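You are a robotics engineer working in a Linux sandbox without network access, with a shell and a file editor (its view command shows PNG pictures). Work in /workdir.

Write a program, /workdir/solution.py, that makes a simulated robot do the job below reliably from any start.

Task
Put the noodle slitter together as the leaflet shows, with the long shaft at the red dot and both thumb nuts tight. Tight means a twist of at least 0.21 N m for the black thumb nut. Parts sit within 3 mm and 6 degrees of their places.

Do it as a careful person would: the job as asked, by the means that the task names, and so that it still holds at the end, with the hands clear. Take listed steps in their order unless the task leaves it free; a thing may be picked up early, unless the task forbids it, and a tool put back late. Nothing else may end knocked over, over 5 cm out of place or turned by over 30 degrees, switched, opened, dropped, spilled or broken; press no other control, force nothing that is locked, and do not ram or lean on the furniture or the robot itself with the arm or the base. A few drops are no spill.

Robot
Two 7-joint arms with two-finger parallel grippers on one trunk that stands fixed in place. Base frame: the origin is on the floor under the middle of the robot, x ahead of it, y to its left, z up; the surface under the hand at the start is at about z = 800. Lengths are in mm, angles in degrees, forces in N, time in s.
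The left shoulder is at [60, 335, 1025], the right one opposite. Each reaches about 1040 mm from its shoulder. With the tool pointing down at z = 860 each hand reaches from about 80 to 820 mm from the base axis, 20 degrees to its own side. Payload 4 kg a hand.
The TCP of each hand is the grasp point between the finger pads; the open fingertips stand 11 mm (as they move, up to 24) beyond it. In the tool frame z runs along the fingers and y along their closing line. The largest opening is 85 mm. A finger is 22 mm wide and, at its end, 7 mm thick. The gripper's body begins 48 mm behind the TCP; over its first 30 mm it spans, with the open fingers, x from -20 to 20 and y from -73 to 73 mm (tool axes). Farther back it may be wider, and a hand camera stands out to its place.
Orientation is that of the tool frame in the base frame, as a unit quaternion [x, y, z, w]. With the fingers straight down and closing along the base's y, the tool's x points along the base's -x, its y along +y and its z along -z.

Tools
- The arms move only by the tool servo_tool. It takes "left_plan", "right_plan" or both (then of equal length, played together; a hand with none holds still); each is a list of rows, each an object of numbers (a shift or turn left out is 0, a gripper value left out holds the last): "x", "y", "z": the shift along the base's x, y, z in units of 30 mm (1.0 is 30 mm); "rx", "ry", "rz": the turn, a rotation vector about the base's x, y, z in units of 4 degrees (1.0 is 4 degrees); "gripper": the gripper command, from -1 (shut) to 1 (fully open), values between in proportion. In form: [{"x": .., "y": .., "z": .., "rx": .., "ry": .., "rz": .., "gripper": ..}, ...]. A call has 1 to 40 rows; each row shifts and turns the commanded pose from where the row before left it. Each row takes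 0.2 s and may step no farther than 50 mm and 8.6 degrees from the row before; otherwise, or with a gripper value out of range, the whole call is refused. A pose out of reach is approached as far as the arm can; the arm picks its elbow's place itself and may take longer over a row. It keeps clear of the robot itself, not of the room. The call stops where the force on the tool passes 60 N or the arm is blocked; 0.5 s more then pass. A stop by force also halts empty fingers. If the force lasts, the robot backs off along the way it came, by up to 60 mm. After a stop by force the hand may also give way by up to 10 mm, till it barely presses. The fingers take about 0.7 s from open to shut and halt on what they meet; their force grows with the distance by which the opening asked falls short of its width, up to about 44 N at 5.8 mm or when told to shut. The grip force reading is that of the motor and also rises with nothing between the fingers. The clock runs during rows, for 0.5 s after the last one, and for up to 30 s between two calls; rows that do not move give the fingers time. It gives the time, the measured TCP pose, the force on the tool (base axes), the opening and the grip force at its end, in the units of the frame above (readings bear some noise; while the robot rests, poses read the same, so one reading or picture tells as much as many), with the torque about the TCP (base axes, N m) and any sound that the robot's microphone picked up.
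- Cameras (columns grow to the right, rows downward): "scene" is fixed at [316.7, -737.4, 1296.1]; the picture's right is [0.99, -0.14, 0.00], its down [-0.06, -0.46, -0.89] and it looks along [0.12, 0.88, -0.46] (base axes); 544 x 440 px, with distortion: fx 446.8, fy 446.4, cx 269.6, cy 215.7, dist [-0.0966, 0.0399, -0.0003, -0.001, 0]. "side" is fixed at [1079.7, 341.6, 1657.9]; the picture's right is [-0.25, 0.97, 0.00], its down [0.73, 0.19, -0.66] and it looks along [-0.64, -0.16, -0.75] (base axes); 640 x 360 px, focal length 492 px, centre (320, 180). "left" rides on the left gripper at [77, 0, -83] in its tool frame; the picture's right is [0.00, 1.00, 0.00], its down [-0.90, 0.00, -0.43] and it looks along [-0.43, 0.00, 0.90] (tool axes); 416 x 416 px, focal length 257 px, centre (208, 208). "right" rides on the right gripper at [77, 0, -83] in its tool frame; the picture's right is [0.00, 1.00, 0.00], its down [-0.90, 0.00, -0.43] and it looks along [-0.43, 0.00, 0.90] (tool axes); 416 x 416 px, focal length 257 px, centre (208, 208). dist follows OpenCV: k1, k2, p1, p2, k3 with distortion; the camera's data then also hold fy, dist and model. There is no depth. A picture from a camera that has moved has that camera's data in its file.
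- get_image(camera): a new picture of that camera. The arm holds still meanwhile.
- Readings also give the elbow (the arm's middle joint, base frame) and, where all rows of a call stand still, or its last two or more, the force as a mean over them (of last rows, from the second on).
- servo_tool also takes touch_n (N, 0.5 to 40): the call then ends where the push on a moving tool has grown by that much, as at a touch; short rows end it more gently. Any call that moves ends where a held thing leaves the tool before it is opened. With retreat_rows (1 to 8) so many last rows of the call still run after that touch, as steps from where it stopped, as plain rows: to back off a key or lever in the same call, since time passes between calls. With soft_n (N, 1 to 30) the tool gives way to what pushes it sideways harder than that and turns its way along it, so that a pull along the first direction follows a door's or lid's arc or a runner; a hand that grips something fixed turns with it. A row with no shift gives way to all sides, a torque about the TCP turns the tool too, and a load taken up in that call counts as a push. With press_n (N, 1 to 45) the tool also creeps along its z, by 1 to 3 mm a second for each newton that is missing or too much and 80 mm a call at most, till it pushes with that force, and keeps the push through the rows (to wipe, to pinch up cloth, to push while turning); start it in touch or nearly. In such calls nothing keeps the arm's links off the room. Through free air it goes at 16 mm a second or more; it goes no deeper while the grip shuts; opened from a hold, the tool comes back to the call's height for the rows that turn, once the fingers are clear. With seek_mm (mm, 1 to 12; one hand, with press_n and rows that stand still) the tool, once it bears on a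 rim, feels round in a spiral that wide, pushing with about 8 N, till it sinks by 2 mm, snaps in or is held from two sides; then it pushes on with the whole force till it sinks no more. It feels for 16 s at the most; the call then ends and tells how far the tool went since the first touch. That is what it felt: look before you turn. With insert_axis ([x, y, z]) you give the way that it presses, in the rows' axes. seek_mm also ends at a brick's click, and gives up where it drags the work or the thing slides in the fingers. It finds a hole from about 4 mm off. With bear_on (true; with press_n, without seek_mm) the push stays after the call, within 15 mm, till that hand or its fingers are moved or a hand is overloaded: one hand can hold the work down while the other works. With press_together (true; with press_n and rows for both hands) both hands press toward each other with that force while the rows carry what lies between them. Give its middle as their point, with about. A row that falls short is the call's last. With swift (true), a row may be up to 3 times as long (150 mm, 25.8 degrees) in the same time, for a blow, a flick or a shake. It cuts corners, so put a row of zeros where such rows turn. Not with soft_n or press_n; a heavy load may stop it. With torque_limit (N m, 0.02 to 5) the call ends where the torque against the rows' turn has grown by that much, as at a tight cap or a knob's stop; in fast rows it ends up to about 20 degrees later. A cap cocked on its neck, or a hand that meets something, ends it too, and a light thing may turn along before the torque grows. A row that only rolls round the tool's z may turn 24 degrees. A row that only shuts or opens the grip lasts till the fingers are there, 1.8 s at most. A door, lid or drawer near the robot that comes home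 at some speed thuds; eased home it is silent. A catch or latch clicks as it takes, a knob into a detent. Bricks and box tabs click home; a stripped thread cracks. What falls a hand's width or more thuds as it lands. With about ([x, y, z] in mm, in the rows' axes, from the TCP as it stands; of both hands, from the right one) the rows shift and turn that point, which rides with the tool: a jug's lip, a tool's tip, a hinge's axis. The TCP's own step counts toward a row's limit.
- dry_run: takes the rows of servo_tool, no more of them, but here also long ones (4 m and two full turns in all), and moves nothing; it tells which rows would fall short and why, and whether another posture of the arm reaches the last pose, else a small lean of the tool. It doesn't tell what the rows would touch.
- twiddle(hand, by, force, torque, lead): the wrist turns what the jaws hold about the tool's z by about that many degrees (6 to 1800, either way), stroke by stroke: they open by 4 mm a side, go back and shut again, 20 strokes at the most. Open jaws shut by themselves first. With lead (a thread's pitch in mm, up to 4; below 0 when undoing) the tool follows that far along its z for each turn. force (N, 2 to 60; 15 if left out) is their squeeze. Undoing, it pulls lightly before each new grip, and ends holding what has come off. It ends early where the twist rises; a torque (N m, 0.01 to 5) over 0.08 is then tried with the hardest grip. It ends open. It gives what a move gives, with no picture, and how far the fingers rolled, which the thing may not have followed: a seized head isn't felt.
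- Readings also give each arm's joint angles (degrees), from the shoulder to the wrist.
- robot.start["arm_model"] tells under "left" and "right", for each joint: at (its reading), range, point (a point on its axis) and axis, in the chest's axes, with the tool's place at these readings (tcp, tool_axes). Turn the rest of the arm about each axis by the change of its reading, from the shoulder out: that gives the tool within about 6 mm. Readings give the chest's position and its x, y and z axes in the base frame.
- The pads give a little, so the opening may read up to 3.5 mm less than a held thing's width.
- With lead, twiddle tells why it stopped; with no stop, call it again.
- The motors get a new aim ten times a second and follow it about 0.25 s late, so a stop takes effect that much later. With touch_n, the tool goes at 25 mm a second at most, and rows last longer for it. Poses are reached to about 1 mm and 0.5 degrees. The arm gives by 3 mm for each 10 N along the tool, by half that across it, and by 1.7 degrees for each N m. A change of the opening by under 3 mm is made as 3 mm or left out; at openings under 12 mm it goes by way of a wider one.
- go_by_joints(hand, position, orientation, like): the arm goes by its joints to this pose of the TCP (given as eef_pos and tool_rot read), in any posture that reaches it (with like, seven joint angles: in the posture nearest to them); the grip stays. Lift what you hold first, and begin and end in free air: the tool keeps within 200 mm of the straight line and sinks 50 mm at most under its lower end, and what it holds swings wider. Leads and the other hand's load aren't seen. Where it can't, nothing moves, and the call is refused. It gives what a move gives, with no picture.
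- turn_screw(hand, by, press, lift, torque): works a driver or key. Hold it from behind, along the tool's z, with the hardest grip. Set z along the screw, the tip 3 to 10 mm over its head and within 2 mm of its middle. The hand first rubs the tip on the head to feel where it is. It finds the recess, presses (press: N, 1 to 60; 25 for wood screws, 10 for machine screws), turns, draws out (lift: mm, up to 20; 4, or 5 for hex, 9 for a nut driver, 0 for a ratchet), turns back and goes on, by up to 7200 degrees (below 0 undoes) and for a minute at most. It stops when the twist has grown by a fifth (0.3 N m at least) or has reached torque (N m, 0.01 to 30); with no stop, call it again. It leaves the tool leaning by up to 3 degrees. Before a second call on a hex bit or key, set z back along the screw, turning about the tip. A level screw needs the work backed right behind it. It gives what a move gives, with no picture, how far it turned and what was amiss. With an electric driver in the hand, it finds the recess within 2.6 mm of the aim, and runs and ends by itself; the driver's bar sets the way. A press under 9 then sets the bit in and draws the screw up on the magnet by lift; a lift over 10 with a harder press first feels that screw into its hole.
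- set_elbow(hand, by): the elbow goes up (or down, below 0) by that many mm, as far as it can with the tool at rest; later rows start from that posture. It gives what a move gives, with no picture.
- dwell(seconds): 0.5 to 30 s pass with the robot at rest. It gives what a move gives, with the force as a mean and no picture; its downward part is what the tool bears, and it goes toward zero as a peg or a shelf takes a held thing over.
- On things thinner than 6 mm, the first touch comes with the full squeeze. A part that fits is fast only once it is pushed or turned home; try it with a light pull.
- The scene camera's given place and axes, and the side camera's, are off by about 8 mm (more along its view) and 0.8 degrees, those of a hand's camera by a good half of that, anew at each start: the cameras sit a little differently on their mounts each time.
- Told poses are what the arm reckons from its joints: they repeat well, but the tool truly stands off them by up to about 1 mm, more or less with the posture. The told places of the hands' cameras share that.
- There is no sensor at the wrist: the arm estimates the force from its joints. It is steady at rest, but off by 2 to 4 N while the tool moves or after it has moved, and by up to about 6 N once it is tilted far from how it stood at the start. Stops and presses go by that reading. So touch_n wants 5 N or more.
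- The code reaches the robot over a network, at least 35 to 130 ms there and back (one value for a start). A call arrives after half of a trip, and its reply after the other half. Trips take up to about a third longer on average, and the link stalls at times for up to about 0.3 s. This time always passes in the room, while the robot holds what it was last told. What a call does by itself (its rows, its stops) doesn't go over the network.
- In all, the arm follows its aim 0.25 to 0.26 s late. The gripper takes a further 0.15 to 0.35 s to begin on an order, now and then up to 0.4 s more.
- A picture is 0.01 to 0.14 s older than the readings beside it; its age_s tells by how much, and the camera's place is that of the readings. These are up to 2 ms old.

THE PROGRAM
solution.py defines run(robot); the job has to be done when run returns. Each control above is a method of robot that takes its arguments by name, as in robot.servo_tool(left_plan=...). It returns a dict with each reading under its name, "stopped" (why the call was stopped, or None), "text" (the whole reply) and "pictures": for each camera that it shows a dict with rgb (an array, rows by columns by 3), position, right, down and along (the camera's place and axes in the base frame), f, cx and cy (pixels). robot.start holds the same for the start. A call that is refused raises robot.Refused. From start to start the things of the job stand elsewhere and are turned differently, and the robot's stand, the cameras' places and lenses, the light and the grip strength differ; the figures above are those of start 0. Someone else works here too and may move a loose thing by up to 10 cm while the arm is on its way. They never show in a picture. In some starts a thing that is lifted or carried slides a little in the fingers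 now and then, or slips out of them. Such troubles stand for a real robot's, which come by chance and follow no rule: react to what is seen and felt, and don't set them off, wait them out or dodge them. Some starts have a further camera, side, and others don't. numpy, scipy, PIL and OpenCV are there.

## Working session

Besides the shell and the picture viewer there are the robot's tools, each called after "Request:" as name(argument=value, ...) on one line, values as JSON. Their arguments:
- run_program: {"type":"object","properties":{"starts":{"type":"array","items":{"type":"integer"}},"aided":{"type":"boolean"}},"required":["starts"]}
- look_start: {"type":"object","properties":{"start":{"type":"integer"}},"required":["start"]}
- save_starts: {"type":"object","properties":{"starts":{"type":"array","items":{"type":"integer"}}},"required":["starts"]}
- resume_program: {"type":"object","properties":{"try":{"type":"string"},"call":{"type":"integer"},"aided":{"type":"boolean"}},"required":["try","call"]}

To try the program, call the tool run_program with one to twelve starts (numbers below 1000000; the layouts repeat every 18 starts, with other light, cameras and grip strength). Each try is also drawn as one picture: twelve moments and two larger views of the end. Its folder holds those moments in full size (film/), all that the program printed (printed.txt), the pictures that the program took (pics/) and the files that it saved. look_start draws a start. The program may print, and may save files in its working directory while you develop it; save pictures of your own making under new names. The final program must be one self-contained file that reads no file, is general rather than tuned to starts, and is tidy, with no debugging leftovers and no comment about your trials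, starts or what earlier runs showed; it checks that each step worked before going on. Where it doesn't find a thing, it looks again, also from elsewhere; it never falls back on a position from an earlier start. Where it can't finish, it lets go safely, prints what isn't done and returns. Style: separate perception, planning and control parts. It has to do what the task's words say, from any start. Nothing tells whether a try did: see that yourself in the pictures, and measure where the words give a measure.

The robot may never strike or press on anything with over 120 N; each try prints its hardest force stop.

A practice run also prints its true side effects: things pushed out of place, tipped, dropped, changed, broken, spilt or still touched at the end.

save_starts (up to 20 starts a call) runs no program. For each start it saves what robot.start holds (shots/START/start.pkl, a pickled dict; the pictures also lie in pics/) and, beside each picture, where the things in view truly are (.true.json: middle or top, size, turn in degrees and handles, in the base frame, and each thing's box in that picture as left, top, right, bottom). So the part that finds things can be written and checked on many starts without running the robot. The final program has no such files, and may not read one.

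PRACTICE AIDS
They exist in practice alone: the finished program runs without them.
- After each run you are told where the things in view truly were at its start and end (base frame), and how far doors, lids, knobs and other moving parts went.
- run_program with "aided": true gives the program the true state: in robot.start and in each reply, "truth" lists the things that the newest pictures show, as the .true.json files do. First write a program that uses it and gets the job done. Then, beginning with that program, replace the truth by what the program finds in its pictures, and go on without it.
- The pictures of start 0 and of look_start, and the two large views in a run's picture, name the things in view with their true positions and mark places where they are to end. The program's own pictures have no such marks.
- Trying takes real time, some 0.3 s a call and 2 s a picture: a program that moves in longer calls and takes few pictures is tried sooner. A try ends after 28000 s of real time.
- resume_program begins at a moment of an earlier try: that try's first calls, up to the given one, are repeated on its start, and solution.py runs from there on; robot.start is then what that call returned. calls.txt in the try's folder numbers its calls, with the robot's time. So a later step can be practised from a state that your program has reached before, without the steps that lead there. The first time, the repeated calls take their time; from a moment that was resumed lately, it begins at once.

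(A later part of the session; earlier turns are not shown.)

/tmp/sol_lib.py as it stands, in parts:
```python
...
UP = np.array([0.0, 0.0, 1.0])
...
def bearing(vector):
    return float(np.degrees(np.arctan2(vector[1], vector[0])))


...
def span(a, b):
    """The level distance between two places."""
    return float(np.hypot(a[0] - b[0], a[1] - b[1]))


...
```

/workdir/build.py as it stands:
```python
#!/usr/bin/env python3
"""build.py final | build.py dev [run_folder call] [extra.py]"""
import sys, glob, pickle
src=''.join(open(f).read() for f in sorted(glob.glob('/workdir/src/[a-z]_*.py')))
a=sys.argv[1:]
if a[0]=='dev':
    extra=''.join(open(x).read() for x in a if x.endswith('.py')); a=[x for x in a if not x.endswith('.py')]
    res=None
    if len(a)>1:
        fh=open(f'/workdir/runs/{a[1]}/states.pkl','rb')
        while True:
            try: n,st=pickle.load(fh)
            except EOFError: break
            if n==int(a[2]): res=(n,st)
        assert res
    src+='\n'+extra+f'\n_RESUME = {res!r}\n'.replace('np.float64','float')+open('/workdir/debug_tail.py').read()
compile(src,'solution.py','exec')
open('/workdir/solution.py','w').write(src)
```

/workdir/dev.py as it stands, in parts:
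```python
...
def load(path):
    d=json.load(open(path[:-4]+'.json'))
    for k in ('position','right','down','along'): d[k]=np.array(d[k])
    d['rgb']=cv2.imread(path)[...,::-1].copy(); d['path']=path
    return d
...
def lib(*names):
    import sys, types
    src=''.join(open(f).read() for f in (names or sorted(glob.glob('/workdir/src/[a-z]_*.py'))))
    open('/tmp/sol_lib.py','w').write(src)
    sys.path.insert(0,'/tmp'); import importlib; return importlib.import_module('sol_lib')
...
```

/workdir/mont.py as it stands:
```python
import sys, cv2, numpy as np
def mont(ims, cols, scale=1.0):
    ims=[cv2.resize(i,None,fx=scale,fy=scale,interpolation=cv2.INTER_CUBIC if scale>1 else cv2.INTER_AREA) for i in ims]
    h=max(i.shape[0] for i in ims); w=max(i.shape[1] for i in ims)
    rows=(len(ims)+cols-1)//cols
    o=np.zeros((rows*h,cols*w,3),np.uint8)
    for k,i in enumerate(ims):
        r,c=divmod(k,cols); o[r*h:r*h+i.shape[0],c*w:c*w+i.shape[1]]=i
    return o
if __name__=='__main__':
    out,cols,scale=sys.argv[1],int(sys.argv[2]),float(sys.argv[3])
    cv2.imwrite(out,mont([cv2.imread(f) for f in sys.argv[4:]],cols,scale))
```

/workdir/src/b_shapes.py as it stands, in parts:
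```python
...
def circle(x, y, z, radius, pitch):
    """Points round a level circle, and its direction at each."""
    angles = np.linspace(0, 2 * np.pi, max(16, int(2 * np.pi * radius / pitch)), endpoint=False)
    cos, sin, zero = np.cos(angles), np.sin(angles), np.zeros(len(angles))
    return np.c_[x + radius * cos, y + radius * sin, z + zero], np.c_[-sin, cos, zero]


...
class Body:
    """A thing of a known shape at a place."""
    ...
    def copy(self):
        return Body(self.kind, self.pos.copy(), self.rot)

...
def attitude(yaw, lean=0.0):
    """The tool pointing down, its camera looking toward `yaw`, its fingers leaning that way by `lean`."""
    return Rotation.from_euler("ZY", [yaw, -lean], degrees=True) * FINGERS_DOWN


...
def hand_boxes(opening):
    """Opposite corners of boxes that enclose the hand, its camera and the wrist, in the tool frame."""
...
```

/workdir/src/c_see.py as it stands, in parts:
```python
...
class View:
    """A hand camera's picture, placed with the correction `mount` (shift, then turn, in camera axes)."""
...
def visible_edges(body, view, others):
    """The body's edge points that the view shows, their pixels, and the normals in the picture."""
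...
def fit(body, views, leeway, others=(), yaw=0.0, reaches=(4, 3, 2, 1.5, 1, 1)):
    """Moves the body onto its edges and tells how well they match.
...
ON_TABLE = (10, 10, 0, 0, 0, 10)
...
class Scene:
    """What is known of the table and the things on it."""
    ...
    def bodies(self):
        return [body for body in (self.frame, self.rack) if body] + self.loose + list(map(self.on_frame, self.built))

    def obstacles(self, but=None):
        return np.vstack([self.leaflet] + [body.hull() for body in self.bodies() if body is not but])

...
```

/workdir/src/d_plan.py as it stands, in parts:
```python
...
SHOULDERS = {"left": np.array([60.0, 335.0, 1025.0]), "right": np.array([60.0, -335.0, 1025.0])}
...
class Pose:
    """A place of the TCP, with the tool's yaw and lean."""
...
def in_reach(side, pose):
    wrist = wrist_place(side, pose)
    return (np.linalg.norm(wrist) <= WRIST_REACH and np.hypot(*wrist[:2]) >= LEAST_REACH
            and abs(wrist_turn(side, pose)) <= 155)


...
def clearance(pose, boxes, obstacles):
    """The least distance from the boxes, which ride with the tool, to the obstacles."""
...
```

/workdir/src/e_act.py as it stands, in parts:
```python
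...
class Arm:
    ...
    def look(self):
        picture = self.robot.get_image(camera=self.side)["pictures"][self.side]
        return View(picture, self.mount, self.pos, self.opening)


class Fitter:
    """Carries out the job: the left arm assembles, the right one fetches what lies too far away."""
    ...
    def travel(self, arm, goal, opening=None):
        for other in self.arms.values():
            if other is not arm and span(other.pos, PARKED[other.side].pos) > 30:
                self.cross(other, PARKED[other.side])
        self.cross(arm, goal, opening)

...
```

```bash
cd /workdir && sed -e 's/stop=stopped in row \([0-9]*\).*/STOP row \1/' runs/008_start0/printed.txt | cut -c1-170 | head -120
```

```text
  #1 go_by_joints {'hand': 'right'} pos [330.2, -480.6, 1119.9] F [1.0, 0.6, 0.8] T [-0.06, 0.2, 0.1] w 85.0 stop=None
  #2 go_by_joints {'hand': 'left'} pos [329.7, 520.5, 1120.0] F [0.7, -1.4, 0.2] T [-0.05, 0.03, 0.11] w 85.0 stop=None
  stock table 796.8 (array([542.83, 162.66, 796.82]), -45.5) 20 built 0
  #38 servo_tool {'touch_n': 6} pos [420.5, 394.6, 824.2] F [-1.0, 0.3, 0.6] T [-0.21, 0.06, 0.02] w 19.9 STOP row 16
  stock table 800.1 (array([541.96, 162.76, 800.09]), -45.3) 20 built 0
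== call 39 t=107.0 step 0 short shaft
  fit#41 refit_loose rack m=0.60 pos [601.55 489.3  800.09] d [-0.24 -0.01  0.  ] yaw -70.8 (-0.1) tilt 0.0
  fit#41 refit_loose short shaft m=0.62 pos [581.61 544.95 806.17] d [ 0.27  0.34 -0.04] yaw -70.8 (-0.0) tilt 0.5
  #43 servo_tool {'touch_n': 8.0} pos [581.6, 545.8, 908.7] F [0.0, -0.1, 0.9] T [-0.21, -0.09, 0.05] w 30.1 stop=None
  #44 grip 0 -> 11.9 pos [581.2 545.5 909. ] F [ 0.  -0.2  1.6]
  fit#47 inspect_load short shaft m=0.69 pos [528.2  178.73 844.36] d [0.04 0.79 0.09] yaw -70.8 (-0.0) tilt 0.2
  fit#47 refit_frame frame m=0.69 pos [541.89 163.28 800.09] d [-0.07  0.51  0.  ] yaw -45.6 (-0.2) tilt 0.0
  #53 line_up in 5: err [ 0.08 -0.1  -0.93] yaw -0.09 lean -0.0
  #54 servo_tool {'touch_n': 8.0} pos [527.6, 177.5, 917.2] F [-0.7, -0.4, 0.3] T [0.14, 0.04, 0.06] w 11.9 STOP row 10
  #55 grip 28 -> 27.6 pos [527.6 177.5 917.2] F [-0.5 -0.5  0.3]
  fit#58 refit_frame frame m=0.69 pos [541.37 163.54 800.09] d [-0.52  0.26  0.  ] yaw -45.4 (+0.2) tilt 0.0
  fit#58 check_part short shaft m=0.85 pos [526.91 179.01 813.55] d [-0.41  1.23  1.46] yaw -45.4 (+0.0) tilt 0.5
== call 58 t=150.0 step 1 long shaft
  fit#60 refit_loose rack m=0.42 pos [600.84 489.33 800.09] d [-0.71  0.02  0.  ] yaw -70.7 (+0.1) tilt 0.0
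  fit#60 refit_loose long shaft m=0.56 pos [596.77 498.7  806.06] d [-0.37  1.03 -0.04] yaw -70.8 (-0.1) tilt 0.3
  #62 servo_tool {'touch_n': 8.0} pos [597.6, 498.5, 923.3] F [0.8, -0.7, 0.4] T [-0.06, 0.26, 0.09] w 30.1 stop=None
  #63 grip 0 -> 11.9 pos [597.6 498.3 922.9] F [ 0.6 -0.9  0.5]
  fit#66 inspect_load long shaft m=0.77 pos [555.46 148.75 843.98] d [ 0.99 -0.72  0.02] yaw -131.0 (-0.0) tilt 0.6
  fit#66 refit_frame frame m=0.77 pos [541.26 163.94 800.09] d [-0.11  0.4   0.  ] yaw -45.3 (+0.1) tilt 0.0
  #70 line_up in 3: err [ 0.32 -0.1   0.38] yaw 0.00 lean 0.3
  #71 servo_tool {'touch_n': 8.0} pos [556.1, 148.9, 931.0] F [1.0, -0.5, -0.1] T [-0.01, 0.17, 0.06] w 11.9 STOP row 10
  #72 grip 28 -> 27.6 pos [556.2 148.9 931. ] F [ 1.  -0.5 -0.2]
  fit#75 refit_frame frame m=0.68 pos [541.23 164.05 800.09] d [-0.03  0.11  0.  ] yaw -45.2 (+0.1) tilt 0.0
  fit#75 check_part long shaft m=0.80 pos [554.97 151.35 812.98] d [-0.36  1.49  0.89] yaw -45.3 (-0.1) tilt 0.5
== call 75 t=176.2 step 2 ring
  fit#77 refit_loose ring m=0.62 pos [394.63  57.6  800.09] d [ 0.6  -0.12  0.  ] yaw 0.0 (-0.0) tilt 0.0
  #79 servo_tool {'touch_n': 8.0} pos [394.2, 57.6, 825.5] F [-0.2, -1.0, 0.8] T [0.07, 0.01, 0.15] w 64.8 stop=None
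  #80 grip 0 -> 45.5 pos [394.6  57.6 825.3] F [-0.4 -1.1  0.8]
  fit#83 inspect_load ring m=0.70 pos [506.16 199.47 959.19] d [ 0.53  0.47 -0.6 ] yaw 0.0 (+0.0) tilt 2.1
  fit#83 refit_frame frame m=0.78 pos [541.8  163.1  800.09] d [ 0.57 -0.94  0.  ] yaw -45.2 (-0.1) tilt 0.0
  #85 line_up in 1: err [0.08 0.   0.5 ] yaw -0.30 lean 2.0
  #86 servo_tool {'touch_n': 8.0} pos [528.0, 176.7, 877.6] F [0.1, -0.4, 0.5] T [-0.11, 0.0, -0.01] w 45.5 stop=None
  #87 grip 62 -> 61.9 pos [527.7 176.8 878.1] F [ 0.4 -1.   2. ]
  fit#90 refit_frame frame m=0.68 pos [541.48 163.62 800.09] d [-0.32  0.52  0.  ] yaw -45.4 (-0.1) tilt 0.0
  fit#90 check_part ring m=0.81 pos [528.   177.9  823.76] d [ 0.57  0.05 -0.33] yaw -45.4 (+0.0) tilt 0.7
== call 90 t=199.4 step 3 spacer
  fit#92 refit_loose spacer m=0.80 pos [391.52 139.35 800.09] d [-0.78  0.39  0.  ] yaw 0.0 (+0.0) tilt 0.0
  #94 servo_tool {'touch_n': 8.0} pos [391.7, 139.0, 826.5] F [0.6, -0.3, 0.7] T [-0.06, 0.13, 0.11] w 50.0 stop=None
  #95 grip 0 -> 30.8 pos [391.7 139.  826.7] F [ 0.5 -0.4  0.8]
  fit#98 inspect_load spacer m=0.75 pos [534.98 171.28 960.18] d [ 0.15  0.53 -0.51] yaw -15.9 (+0.0) tilt 1.5
  fit#98 refit_frame frame m=0.73 pos [541.4  163.37 800.09] d [-0.08 -0.25  0.  ] yaw -45.3 (+0.1) tilt 0.0
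  #100 line_up in 1: err [ 0.02  0.52 -0.38] yaw 0.07 lean 1.3
  #101 servo_tool {'touch_n': 8.0} pos [556.5, 148.5, 898.4] F [-0.2, -1.1, 1.1] T [0.1, 0.13, 0.06] w 30.8 stop=None
  #102 grip 47 -> 46.9 pos [556.5 148.5 898.6] F [-0.2 -1.2  1.2]
  fit#105 refit_frame frame m=0.66 pos [541.5  163.83 800.09] d [0.1  0.46 0.  ] yaw -45.3 (-0.0) tilt 0.0
  fit#105 check_part spacer m=0.78 pos [555.59 149.28 825.37] d [ 0.01 -0.35  1.29] yaw -45.3 (-0.0) tilt 0.2
== call 105 t=221.3 step 4 ring
  fit#107 refit_loose ring m=0.58 pos [312.93 341.62 800.09] d [-0.7  -0.68  0.  ] yaw 0.0 (-0.0) tilt 0.0
  #109 servo_tool {'touch_n': 8.0} pos [312.7, 341.6, 824.4] F [0.3, -0.2, 0.3] T [-0.11, 0.07, 0.04] w 64.0 stop=None
  #110 grip 0 -> 45.8 pos [312.7 341.7 824.5] F [ 0.1 -0.3  0.8]
  fit#113 inspect_load ring m=0.71 pos [535.33 171.06 960.55] d [ 0.77  0.31 -0.04] yaw -45.5 (+0.0) tilt 2.0
  fit#113 refit_frame frame m=0.74 pos [541.53 163.64 800.09] d [ 0.03 -0.19  0.  ] yaw -45.2 (+0.0) tilt 0.0
  #117 line_up in 3: err [-0.33 -0.22 -0.74] yaw 0.22 lean 2.1
  #118 servo_tool {'touch_n': 8.0} pos [555.0, 149.1, 897.3] F [0.1, -0.8, -1.1] T [-0.11, 0.07, 0.14] w 45.8 stop=None
  #119 grip 62 -> 61.9 pos [555.  149.1 897.5] F [ 0.2 -0.9  0.3]
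  fit#122 refit_frame frame m=0.65 pos [541.38 163.89 800.09] d [-0.15  0.25  0.  ] yaw -45.2 (+0.0) tilt 0.0
  fit#122 check_part ring m=0.77 pos [556.43 149.78 837.88] d [0.96 0.09 1.8 ] yaw -45.2 (-0.0) tilt 0.2
== call 122 t=247.0 step 5 spacer
  fit#124 refit_loose spacer m=0.81 pos [317.3  178.36 800.09] d [-0.53  0.23  0.  ] yaw 0.0 (-0.0) tilt 0.0
  #126 servo_tool {'touch_n': 8.0} pos [317.3, 178.8, 826.6] F [-0.3, -1.7, 0.2] T [0.02, 0.0, 0.08] w 50.0 stop=None
  #127 grip 0 -> 31.8 pos [317.3 178.8 826.5] F [ 0.  -1.6  0.5]
  fit#130 inspect_load spacer m=0.79 pos [506.04 200.13 959.73] d [ 0.08  0.58 -0.46] yaw -0.2 (+0.0) tilt 1.6
  fit#130 refit_frame frame m=0.72 pos [541.84 162.65 800.09] d [ 0.46 -1.24  0.  ] yaw -45.5 (-0.3) tilt 0.0
  #132 line_up in 1: err [ 0.33 -0.01  0.75] yaw 0.10 lean 1.9
  #133 servo_tool {'touch_n': 8.0} pos [529.1, 175.9, 877.5] F [0.0, 0.1, 0.7] T [-0.22, 0.03, 0.01] w 31.8 stop=None
  #134 grip 48 -> 47.6 pos [529.1 175.9 877.5] F [ 0.  -0.1  0.9]
  fit#137 refit_frame frame m=0.66 pos [541.6  163.37 800.09] d [-0.24  0.71  0.  ] yaw -45.6 (-0.1) tilt 0.0
  fit#137 check_part spacer m=0.79 pos [527.99 177.77 836.64] d [0.39 0.12 0.55] yaw -45.6 (+0.0) tilt 0.1
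== call 137 t=270.6 step 6 ring
  fit#139 refit_loose ring m=0.54 pos [489.3  529.11 800.09] d [-0.75 -0.47  0.  ] yaw 0.0 (-0.0) tilt 0.0
  #141 servo_tool {'touch_n': 8.0} pos [488.9, 528.6, 824.5] F [-0.6, -1.1, 0.6] T [0.03, 0.02, 0.21] w 64.4 stop=None
  #142 grip 0 -> 45.5 pos [488.9 528.3 824.6] F [-0.4 -0.7  0.8]
  fit#145 inspect_load ring m=0.69 pos [506.51 199.67 959.77] d [ 0.5   0.68 -0.33] yaw -75.2 (-0.0) tilt 2.0
  fit#145 refit_frame frame m=0.72 pos [541.92 162.81 800.09] d [ 0.32 -0.56  0.  ] yaw -45.4 (+0.2) tilt 0.0
  #153 line_up in 7: err [ 0.35  0.22 -0.03] yaw -0.17 lean 2.2
  #154 servo_tool {'touch_n': 8.0} pos [527.7, 176.7, 878.6] F [0.2, -1.0, -0.4] T [-0.03, 0.16, 0.12] w 45.5 stop=None
  #155 grip 62 -> 61.9 pos [527.7 176.6 878.8] F [ 0.2 -1.2  1.3]
  fit#158 refit_frame frame m=0.66 pos [541.33 163.34 800.09] d [-0.59  0.53  0.  ] yaw -45.6 (-0.3) tilt 0.0
  fit#158 check_part ring m=0.77 pos [527.78 177.38 848.  ] d [ 0.44 -0.25 -0.09] yaw -45.6 (-0.0) tilt 0.3
== call 158 t=302.4 step 7 spacer
  fit#160 refit_loose spacer m=0.79 pos [ 339.05 -235.53  800.09] d [-0.79  1.16  0.  ] yaw -0.0 (+0.0) tilt 0.0
  #162 servo_tool {'touch_n': 8.0} pos [339.6, -234.6, 826.1] F [0.5, -0.4, 1.4] T [-0.2, 0.08, 0.05] w 50.0 stop=None
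  #163 grip 0 -> 31.5 pos [ 339.9 -235.   826.6] F [ 0.8 -0.7  1.2]
  fit#166 inspect_load spacer m=0.75 pos [534.44 171.62 960.02] d [ 0.39  0.77 -0.16] yaw 14.0 (+0.0) tilt 1.8
  fit#166 refit_frame frame m=0.74 pos [541.4  163.66 800.09] d [0.07 0.32 0.  ] yaw -45.3 (+0.3) tilt 0.0
  #168 line_up in 1: err [-0.5  -0.23 -0.05] yaw 0.05 lean 1.8
  #169 servo_tool {'touch_n': 8.0} pos [555.7, 147.3, 969.8] F [0.4, 0.2, 1.0] T [-0.35, -0.07, 0.11] w 31.5 STOP row 3
  #170 grip 48 -> 47.6 pos [555.6 147.3 969.7] F [0.4 0.3 0.7]
  fit#173 refit_frame frame m=0.68 pos [541.4  164.07 800.09] d [-0.    0.42  0.  ] yaw -45.2 (+0.1) tilt 0.0
  fit#173 check_part spacer m=0.28 pos [556.43 151.62 850.15] d [0.94 1.74 2.06] yaw -45.2 (+0.0) tilt 0.2
== call 173 t=324.6 step 8 ring
  fit#175 refit_loose ring m=0.57 pos [368.26 583.73 800.09] d [-0.42 -0.52  0.  ] yaw -0.0 (+0.0) tilt 0.0
  #177 servo_tool {'touch_n': 8.0} pos [368.1, 583.3, 824.5] F [0.4, -0.1, 0.1] T [0.1, 0.27, -0.1] w 64.4 stop=None
  #178 grip 0 -> 45.8 pos [368.3 583.4 824.6] F [ 0.4 -0.1  0.3]
  fit#181 inspect_load ring m=0.73 pos [535.15 172.22 959.38] d [0.02 0.98 0.19] yaw -90.2 (-0.0) tilt 1.8
  fit#181 refit_frame frame m=0.73 pos [541.24 163.9  800.09] d [-0.16 -0.18  0.  ] yaw -45.3 (-0.0) tilt 0.0
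  #183 line_up in 1: err [-0.14  0.04  0.11] yaw 0.34 lean 1.8
  #184 servo_tool {'touch_n': 8.0} pos [556.5, 148.5, 967.8] F [-0.9, -0.4, 0.7] T [-0.07, -0.18, 0.01] w 45.8 STOP row 3
  #185 grip 62 -> 62.3 pos [555.9 148.7 967.4] F [-0.5 -0.5  1.1]
  fit#188 refit_frame frame m=0.67 pos [541.32 164.1  800.09] d [0.07 0.21 0.  ] yaw -45.2 (+0.1) tilt 0.0
  fit#188 check_part ring m=0.42 pos [556.81 149.22 857.4 ] d [ 1.4  -0.69 -2.69] yaw -45.2 (-0.0) tilt 0.1
== call 188 t=347.8 step 9 spacer
  fit#191 refit_loose spacer m=0.62 pos [707.15 -88.9  800.09] d [-1.57 -0.41  0.  ] yaw -0.0 (+0.0) tilt 0.0
  #193 servo_tool {'touch_n': 8.0} pos [706.7, -88.2, 825.6] F [2.1, 0.6, 0.7] T [-0.13, 0.41, 0.07] w 50.0 stop=None
  #194 grip 0 -> 30.8 pos [706.4 -88.3 826.1] F [1.9 1.  0.2]
  #197 servo_tool {'touch_n': 8.0} pos [449.8, -85.5, 826.2] F [0.4, -1.9, 9.3] T [0.1, 0.23, 0.08] w 30.8 stop=None
  #198 grip 47 -> 46.9 pos [449.6 -85.7 826.2] F [ 1.9 -1.1  0.8]
  fit#202 refit_loose spacer m=0.79 pos [451.54 -84.64 800.09] d [-0.14  0.86  0.  ] yaw 32.2 (+0.0) tilt 0.0
  #204 servo_tool {'touch_n': 8.0} pos [451.9, -84.7, 827.2] F [-0.4, -1.1, 0.9] T [0.1, 0.07, 0.25] w 50.4 stop=None
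  #205 grip 0 -> 31.8 pos [452.  -84.7 827.2] F [-0.4 -1.   1.2]
  fit#208 inspect_load spacer m=0.80 pos [505.7  200.05 960.01] d [ 0.32  0.63 -0.48] yaw 32.3 (-0.0) tilt 1.5
  fit#208 refit_frame frame m=0.73 pos [542.17 162.77 800.09] d [ 0.85 -1.34  0.  ] yaw -45.5 (-0.3) tilt 0.0
  #210 line_up in 1: err [-0.01  0.18 -0.15] yaw 0.10 lean 1.6
  #211 servo_tool {'touch_n': 8.0} pos [528.9, 175.7, 889.5] F [-0.3, -0.4, 1.1] T [-0.1, 0.04, 0.22] w 31.8 STOP row 14
  #212 grip 48 -> 47.6 pos [528.9 175.6 889.5] F [-0.2 -0.5  0.4]
```

View /workdir/runs/008_start3/film.png

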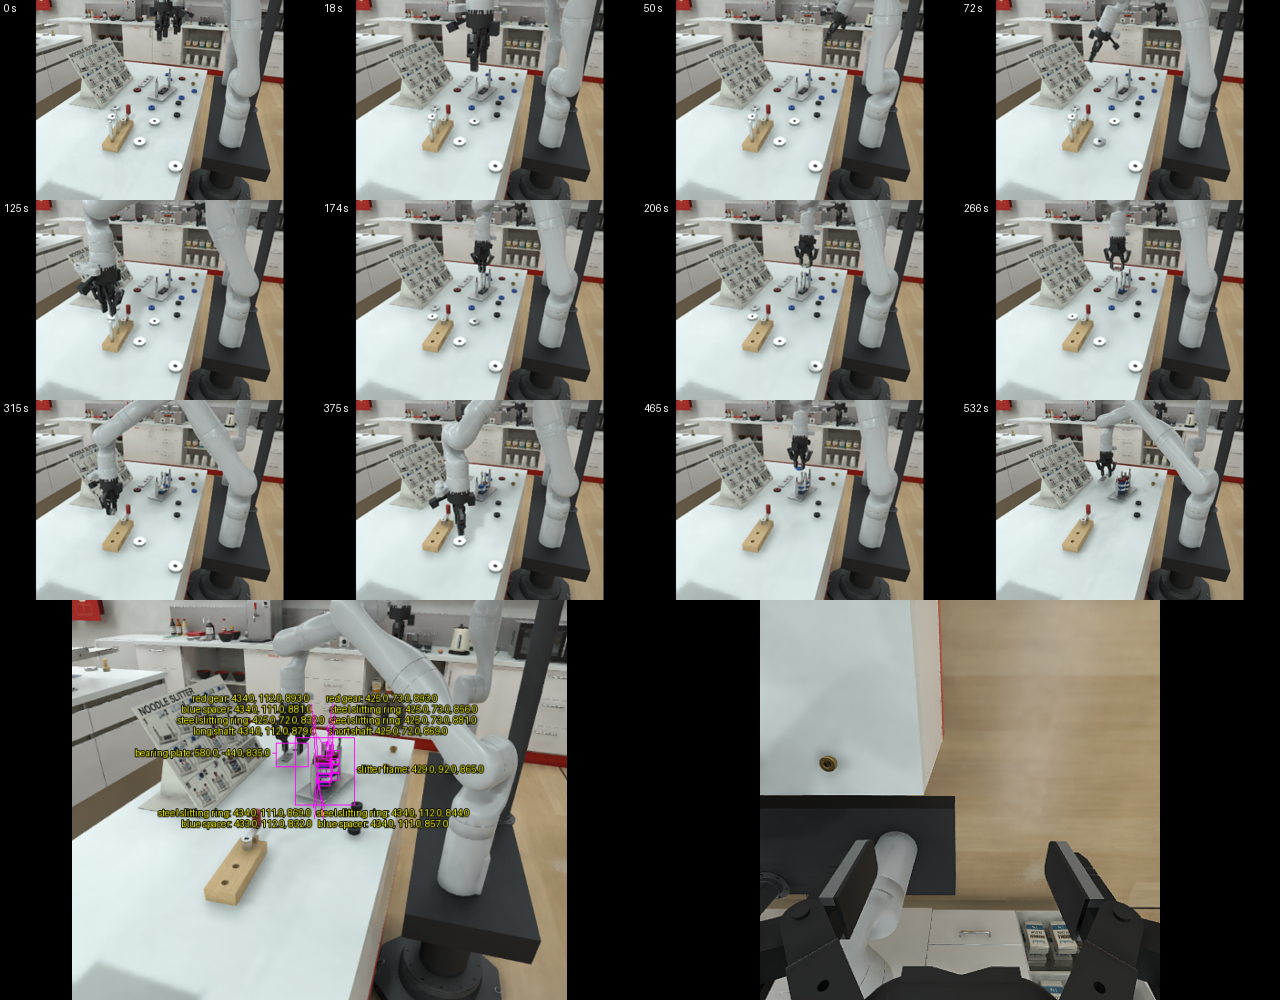

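```bash
cd /workdir && cat >> dev.py <<'EOF'
def records(path):
    out=[]
    with open(path,'rb') as fh:
        while True:
            try: out.append(pickle.load(fh))
            except EOFError: return out
def unpack(S,t): return None if t is None else S.Body(t[0],np.array(t[1]),Rot.from_quat(t[2]))
def looks(run): return {r['n']:r for r in records(f'/workdir/runs/{run}/looks.pkl')}
def mkview(S,r,mount=None):
    p=dict(r['pic']); p['rgb']=cv2.imdecode(np.frombuffer(p['rgb'],np.uint8),1)
    return S.View(p,np.array(r['state']['mounts'][r['side']]) if mount is None else mount,r['pos'],r['opening'])
def mkscene(S,d):
    s=S.Scene(d['table']); s.outline=None if d['outline'] is None else np.array(d['outline']); s.frame=unpack(S,d['frame']); s.rack=unpack(S,d['rack'])
    s.leaflet=np.array(d['leaflet']).reshape(-1,3); s.loose=[unpack(S,b) for b in d['loose']]; s.built=[unpack(S,b) for b in d['built']]
    return s
def raw(r): return cv2.imdecode(np.frombuffer(r['pic']['rgb'],np.uint8),1)[...,::-1]
EOF
cat > show.py <<'EOF'
"""show.py run scale cols n[:x0,y0,x1,y1][r] ..."""
from dev import *
import sys,os
S=lib()
if os.path.exists('v/a.png'): os.remove('v/a.png')
run=sys.argv[1]; s=float(sys.argv[2]); cols=int(sys.argv[3]); ims=[]
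L=looks(run); F=records(f'runs/{run}/fits.pkl')
for a in sys.argv[4:]:
    if '_start' in a: run=a; L=looks(run); F=records(f'runs/{run}/fits.pkl'); continue
    plain=a.endswith('r'); a=a.rstrip('r'); n,*box=a.split(':'); n=int(n)
    v=mkview(S,L[n])
    fs=[f for f in F if f['n']==n]
    im=cv2.resize(np.ascontiguousarray(raw(L[n])),None,fx=s,fy=s,interpolation=cv2.INTER_CUBIC)
    if not plain:
        for f in fs:
            b=unpack(S,f['after']); o=[unpack(S,t) for t in f['others']]
            _,px,_=S.visible_edges(b,v,o)
            for p in px: cv2.circle(im,tuple(((p+.5)*s*16-8).round().astype(int)),14,(0,255,0),-1,cv2.LINE_AA,4)
    if box:
        x0,y0,x1,y1=[int(int(t)*s) for t in box[0].split(',')]; im=np.ascontiguousarray(im[y0:y1,x0:x1])
    cv2.putText(im,str(n),(4,16),0,.5,(0,255,255)); ims.append(im)
cv2.imwrite('v/a.png',mont(ims,cols))
EOF
python3 show.py 008_start0 2 2 47 166 181 158
```

```text
(no output)
```

View /workdir/v/a.png

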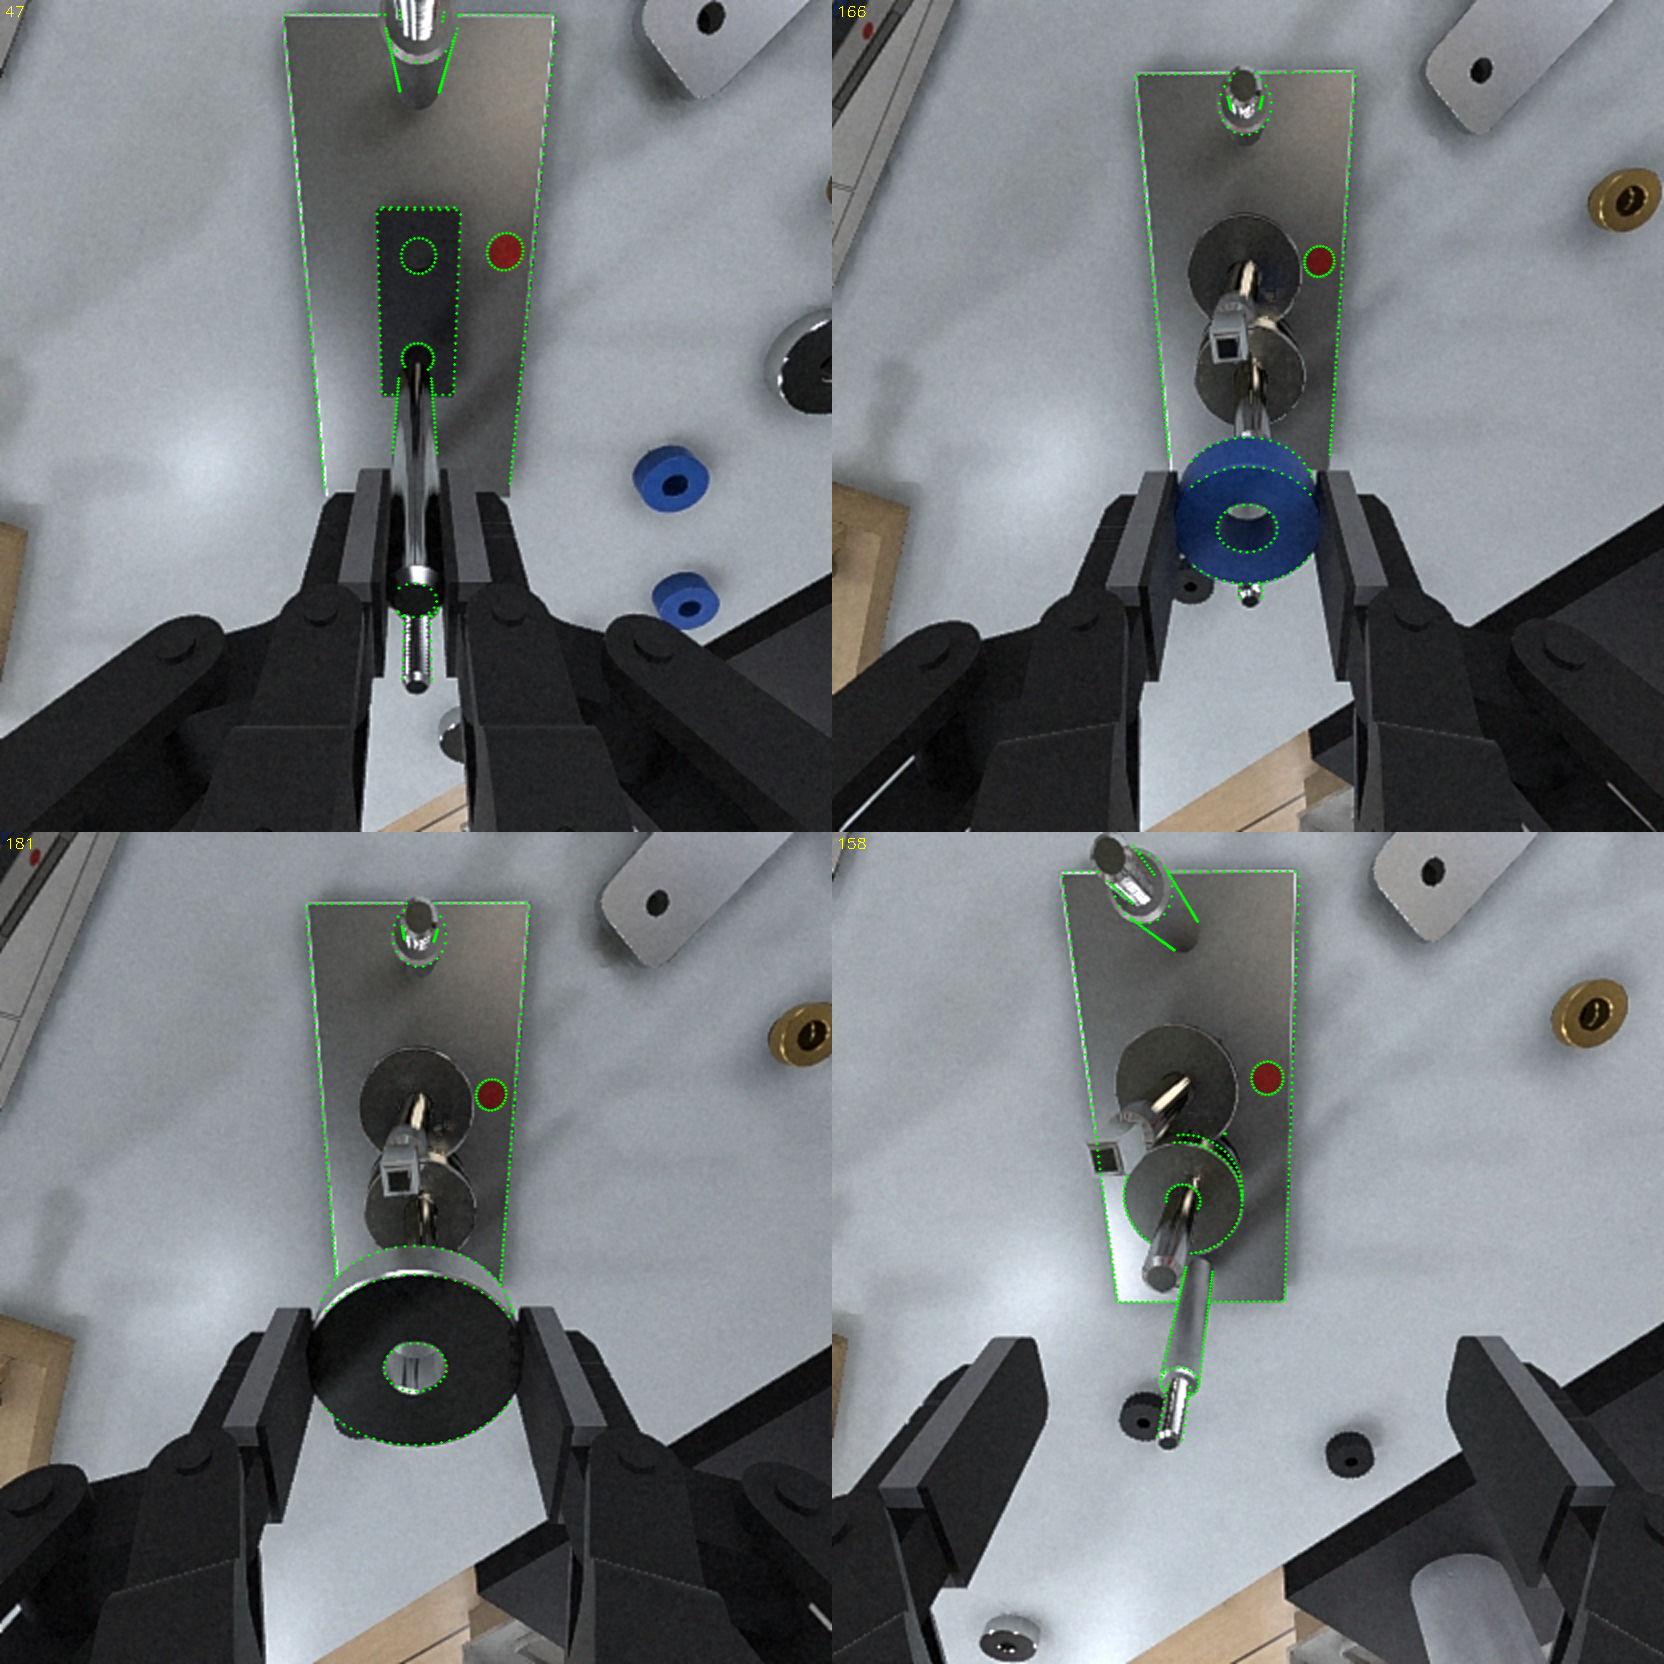

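```bash
cd /workdir && python3 show.py 008_start0 6 3 166:165,120,245,230r 158:115,110,215,240r 83:165,130,245,230r 75:115,110,215,240r 008_start3 98:165,120,245,230r 90:115,110,215,240r; python3 -c "
from dev import *
print([(n,r['why']) for n,r in looks('008_start3').items()][19:40])"
```

```text
[(59, 'pick'), (65, 'sight'), (75, 'check_part'), (77, 'pick'), (83, 'sight'), (90, 'check_part'), (92, 'pick'), (98, 'sight'), (107, 'check_part'), (110, 'pick'), (117, 'sight'), (124, 'check_part'), (126, 'pick'), (132, 'sight'), (139, 'check_part'), (141, 'pick'), (147, 'sight'), (162, 'check_part'), (164, 'pick'), (170, 'sight'), (185, 'check_part')]
```

View /workdir/v/a.png

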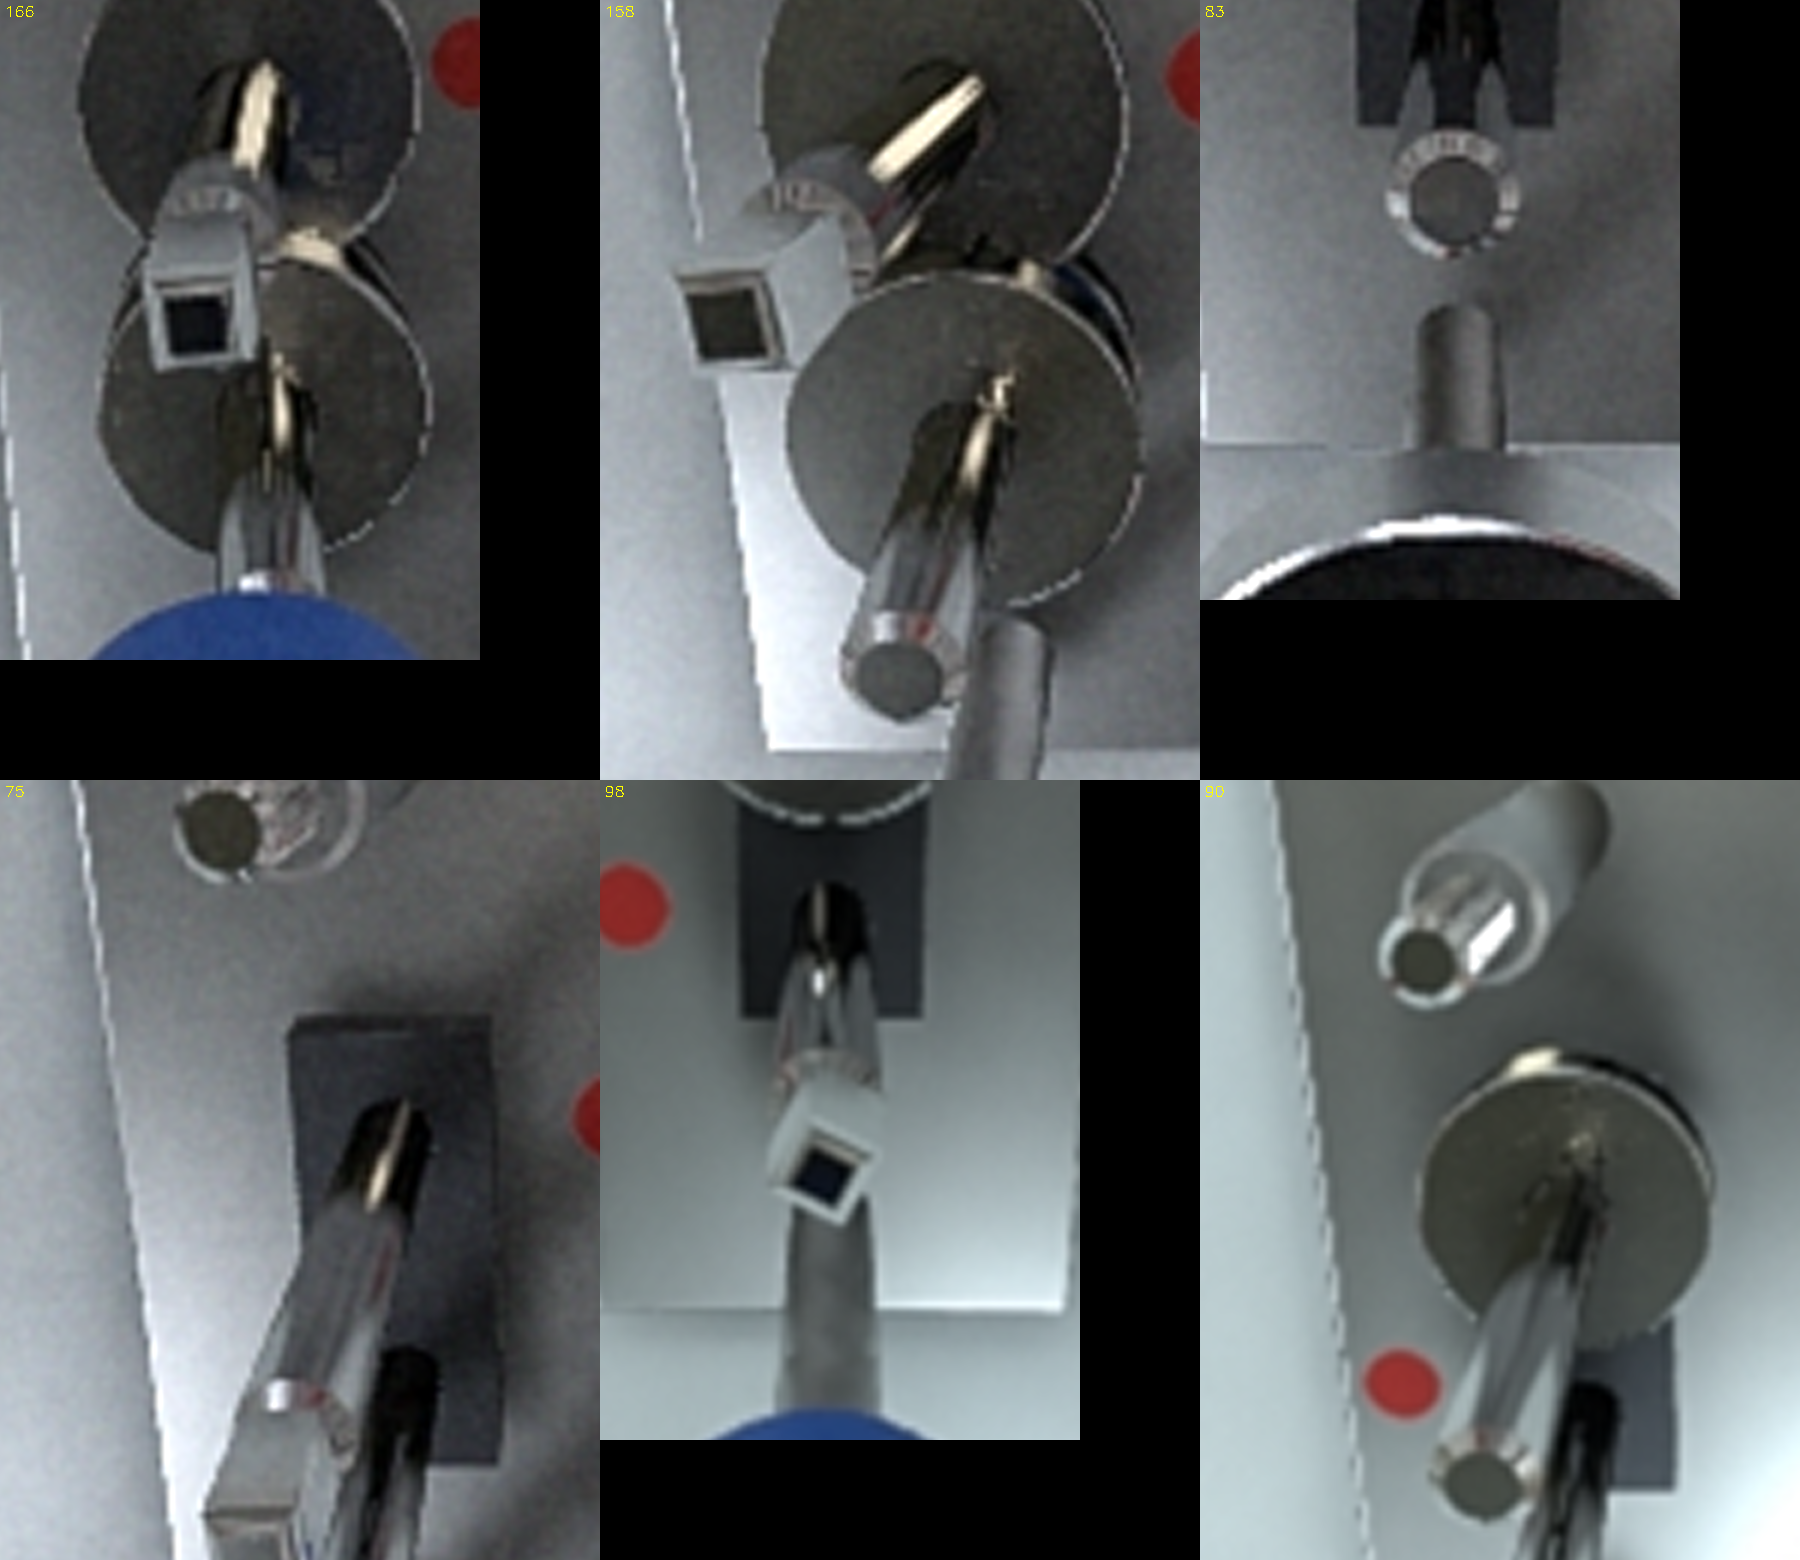

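```bash
cd /workdir && cat > x_close.py <<'EOF'
def _assemble(self):
    arm, scene = self.arm, self.scene
    for kind in ("bush", "nut", "crank", "plate", "gear", "ring", "spacer", "frame"):
        parts = [b for b in scene.bodies() if b.kind == kind]
        parts.sort(key=lambda b: -min(np.linalg.norm(scene.obstacles(but=b)[scene.obstacles(but=b)[:,2]>840][:, :2] - b.pos[:2], axis=1).min(),220) + max(0,span(b.pos, SHOULDERS["left"])-560))
        part = parts[0]
        az = bearing(part.pos - SHOULDERS["left"])
        for yaw, lean, h in ((az + 180, 0, 45), (az + 90, 25, 50), (az + 270, 35, 55), (az+180,-22,60)):
            h += {"crank": 60, "frame": 135}.get(kind, 0)
            rot = attitude(yaw, lean)
            # part on the optical axis
            axis = rot.apply([-0.43, 0, 0.9]); eye_off = rot.apply([77, 0, -83])
            target = part.top + (70*UP if kind == "frame" else 0)
            z = part.pos[2] + h
            d = (z + eye_off[2] - target[2]) / -axis[2]
            pose = Pose(target - d * axis - eye_off, yaw, lean)
            if not in_reach("left", pose) or clearance(pose, hand_boxes(85), scene.obstacles()) < 10:
                print("skip", kind, yaw); continue
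            self.travel(arm, pose, 85)
            v = arm.look()
            fit(part.copy(), [v], ON_TABLE, [b for b in scene.bodies() if b is not part])
Fitter.assemble = _assemble
EOF
python3 build.py dev 008_start0 39 x_close.py
```

```text
(no output)
```

Request:
resume_program(try="008_start0", call=39)

```text
start 0: the program ran to its end; ended at 252 s after 52 calls; force stops 0; side effects: none; picture: runs/009_start0/film.png
truly, at the start (base frame, mm): slitter frame middle [541.0, 163.0, 865.0], turned -45.0 degrees; short shaft middle [582.0, 546.0, 861.0], turned -71.0 degrees; long shaft middle [598.0, 498.0, 871.0], turned -71.0 degrees; steel slitting ring middle [489.0, 529.0, 806.0], turned 142.0 degrees; blue spacer middle [708.0, -89.0, 806.0], turned 47.0 degrees; steel slitting ring middle [368.0, 583.0, 806.0], turned 44.0 degrees; blue spacer middle [391.0, 139.0, 806.0], turned 16.0 degrees; steel slitting ring middle [313.0, 341.0, 806.0], turned -176.0 degrees; blue spacer middle [522.0, -183.0, 806.0], turned -134.0 degrees; steel slitting ring middle [394.0, 57.0, 806.0], turned 100.0 degrees; blue spacer middle [339.0, -236.0, 806.0], turned 144.0 degrees; steel slitting ring middle [560.0, 628.0, 806.0], turned 157.0 degrees; blue spacer middle [317.0, 178.0, 806.0], turned 18.0 degrees; red gear middle [362.0, -84.0, 806.0], turned -10.0 degrees; red gear middle [406.0, -276.0, 806.0], turned -110.0 degrees; bearing plate middle [542.0, -47.0, 805.0], turned 92.0 degrees
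truly, at the end (base frame, mm): slitter frame middle [541.0, 163.0, 865.0], turned -45.0 degrees; short shaft middle [582.0, 546.0, 861.0], turned -71.0 degrees; long shaft middle [598.0, 498.0, 871.0], turned -71.0 degrees; steel slitting ring middle [489.0, 529.0, 806.0], turned 142.0 degrees; blue spacer middle [708.0, -89.0, 806.0], turned 47.0 degrees; steel slitting ring middle [368.0, 583.0, 806.0], turned 44.0 degrees; blue spacer middle [391.0, 139.0, 806.0], turned 16.0 degrees; steel slitting ring middle [313.0, 341.0, 806.0], turned -176.0 degrees; blue spacer middle [522.0, -183.0, 806.0], turned -134.0 degrees; steel slitting ring middle [394.0, 57.0, 806.0], turned 100.0 degrees; blue spacer middle [339.0, -236.0, 806.0], turned 144.0 degrees; steel slitting ring middle [560.0, 628.0, 806.0], turned 157.0 degrees; blue spacer middle [317.0, 178.0, 806.0], turned 18.0 degrees; red gear middle [362.0, -84.0, 806.0], turned -10.0 degrees; red gear middle [406.0, -276.0, 806.0], turned -110.0 degrees; bearing plate middle [542.0, -47.0, 805.0], turned 92.0 degrees
0.6  0.86 0.  ] yaw 0.0 (+0.0) tilt 0.0
  fit#49 _assemble nut m=0.70 pos [331.23 250.2  800.09] d [0.94 0.17 0.  ] yaw 0.0 (+0.0) tilt 0.0
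  fit#51 _assemble nut m=0.71 pos [329.89 250.51 800.09] d [-0.4   0.48  0.  ] yaw 0.0 (+0.0) tilt 0.0
skip nut 162.5478446424928
skip crank 190.78362198915565
  fit#53 _assemble crank m=0.73 pos [618.32 440.82 826.76] d [ 0.57 -0.42  0.  ] yaw -71.0 (+0.4) tilt 0.7
  fit#55 _assemble crank m=0.55 pos [618.9  441.28 826.76] d [1.15 0.05 0.  ] yaw -71.3 (+0.1) tilt 0.7
skip crank 190.78362198915565
  fit#57 _assemble plate m=0.51 pos [542.55 -46.22 802.09] d [1.41 0.65 0.  ] yaw 92.4 (+0.1) tilt 0.0
  fit#59 _assemble plate m=0.52 pos [540.81 -48.67 802.09] d [-0.32 -1.8   0.  ] yaw 92.5 (+0.3) tilt 0.0
skip plate 231.5610154120197
  fit#61 _assemble plate m=0.63 pos [542.08 -46.06 802.09] d [0.95 0.81 0.  ] yaw 92.3 (+0.0) tilt 0.0
  fit#63 _assemble gear m=0.36 pos [362.07 -84.48 800.09] d [0.46 0.33 0.  ] yaw -0.8 (-1.2) tilt 0.0
  fit#65 _assemble gear m=0.44 pos [362.25 -85.1  800.09] d [ 0.64 -0.29  0.  ] yaw -1.7 (-2.1) tilt 0.0
  fit#67 _assemble gear m=0.48 pos [361.52 -83.92 800.09] d [-0.08  0.89  0.  ] yaw -2.6 (-2.9) tilt 0.0
  fit#69 _assemble gear m=0.37 pos [362.32 -84.29 800.09] d [0.71 0.52 0.  ] yaw 0.3 (-0.0) tilt 0.0
  fit#71 _assemble ring m=0.47 pos [367.93 583.32 800.09] d [-0.35  0.26  0.  ] yaw -0.0 (-0.0) tilt 0.0
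  fit#73 _assemble ring m=0.58 pos [368.93 583.34 800.09] d [0.65 0.29 0.  ] yaw 0.0 (+0.0) tilt 0.0
  fit#75 _assemble ring m=0.76 pos [368.15 582.35 800.09] d [-0.13 -0.7   0.  ] yaw -0.0 (+0.0) tilt 0.0
  fit#77 _assemble ring m=0.68 pos [367.88 582.98 800.09] d [-0.39 -0.07  0.  ] yaw -0.0 (+0.0) tilt 0.0
  fit#79 _assemble spacer m=0.77 pos [316.97 178.52 800.09] d [0.33 0.8  0.  ] yaw 0.0 (-0.0) tilt 0.0
  fit#81 _assemble spacer m=0.77 pos [317.7  177.87 800.09] d [1.07 0.15 0.  ] yaw 0.0 (-0.0) tilt 0.0
  fit#83 _assemble spacer m=0.82 pos [316.06 177.79 800.09] d [-0.57  0.06  0.  ] yaw 0.0 (+0.0) tilt 0.0
skip spacer 148.49844869188183
  fit#85 _assemble frame m=0.68 pos [541.26 163.13 800.09] d [-0.7   0.37  0.  ] yaw -45.8 (-0.5) tilt 0.0
  fit#87 _assemble frame m=0.66 pos [542.19 163.84 800.09] d [0.23 1.07 0.  ] yaw -45.2 (+0.2) tilt 0.0
  fit#89 _assemble frame m=0.75 pos [541.53 163.26 800.09] d [-0.43  0.5   0.  ] yaw -45.5 (-0.2) tilt 0.0
  fit#91 _assemble frame m=0.69 pos [541.42 163.49 800.09] d [-0.54  0.73  0.  ] yaw -45.5 (-0.1) tilt 0.0
END calls 91 t 252.3
```

```bash
cd /workdir && python3 show.py 009_start0 3.5 4 41:150,150,270,270 43:150,150,270,270 45:150,150,270,270r 45:150,150,270,270 47:150,150,270,270 49:150,150,270,270 51:150,150,270,270r 51:150,150,270,270 63:150,150,270,270 65:150,150,270,270 75:150,150,270,270 81:150,150,270,270; cp v/a.png v/c.png; python3 show.py 009_start0 2 3 53:60,60,356,300 55:60,60,356,300 57:60,60,356,300 59:60,60,356,300 87:60,60,356,300 89:60,60,356,300
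```

```text
(no output)
```

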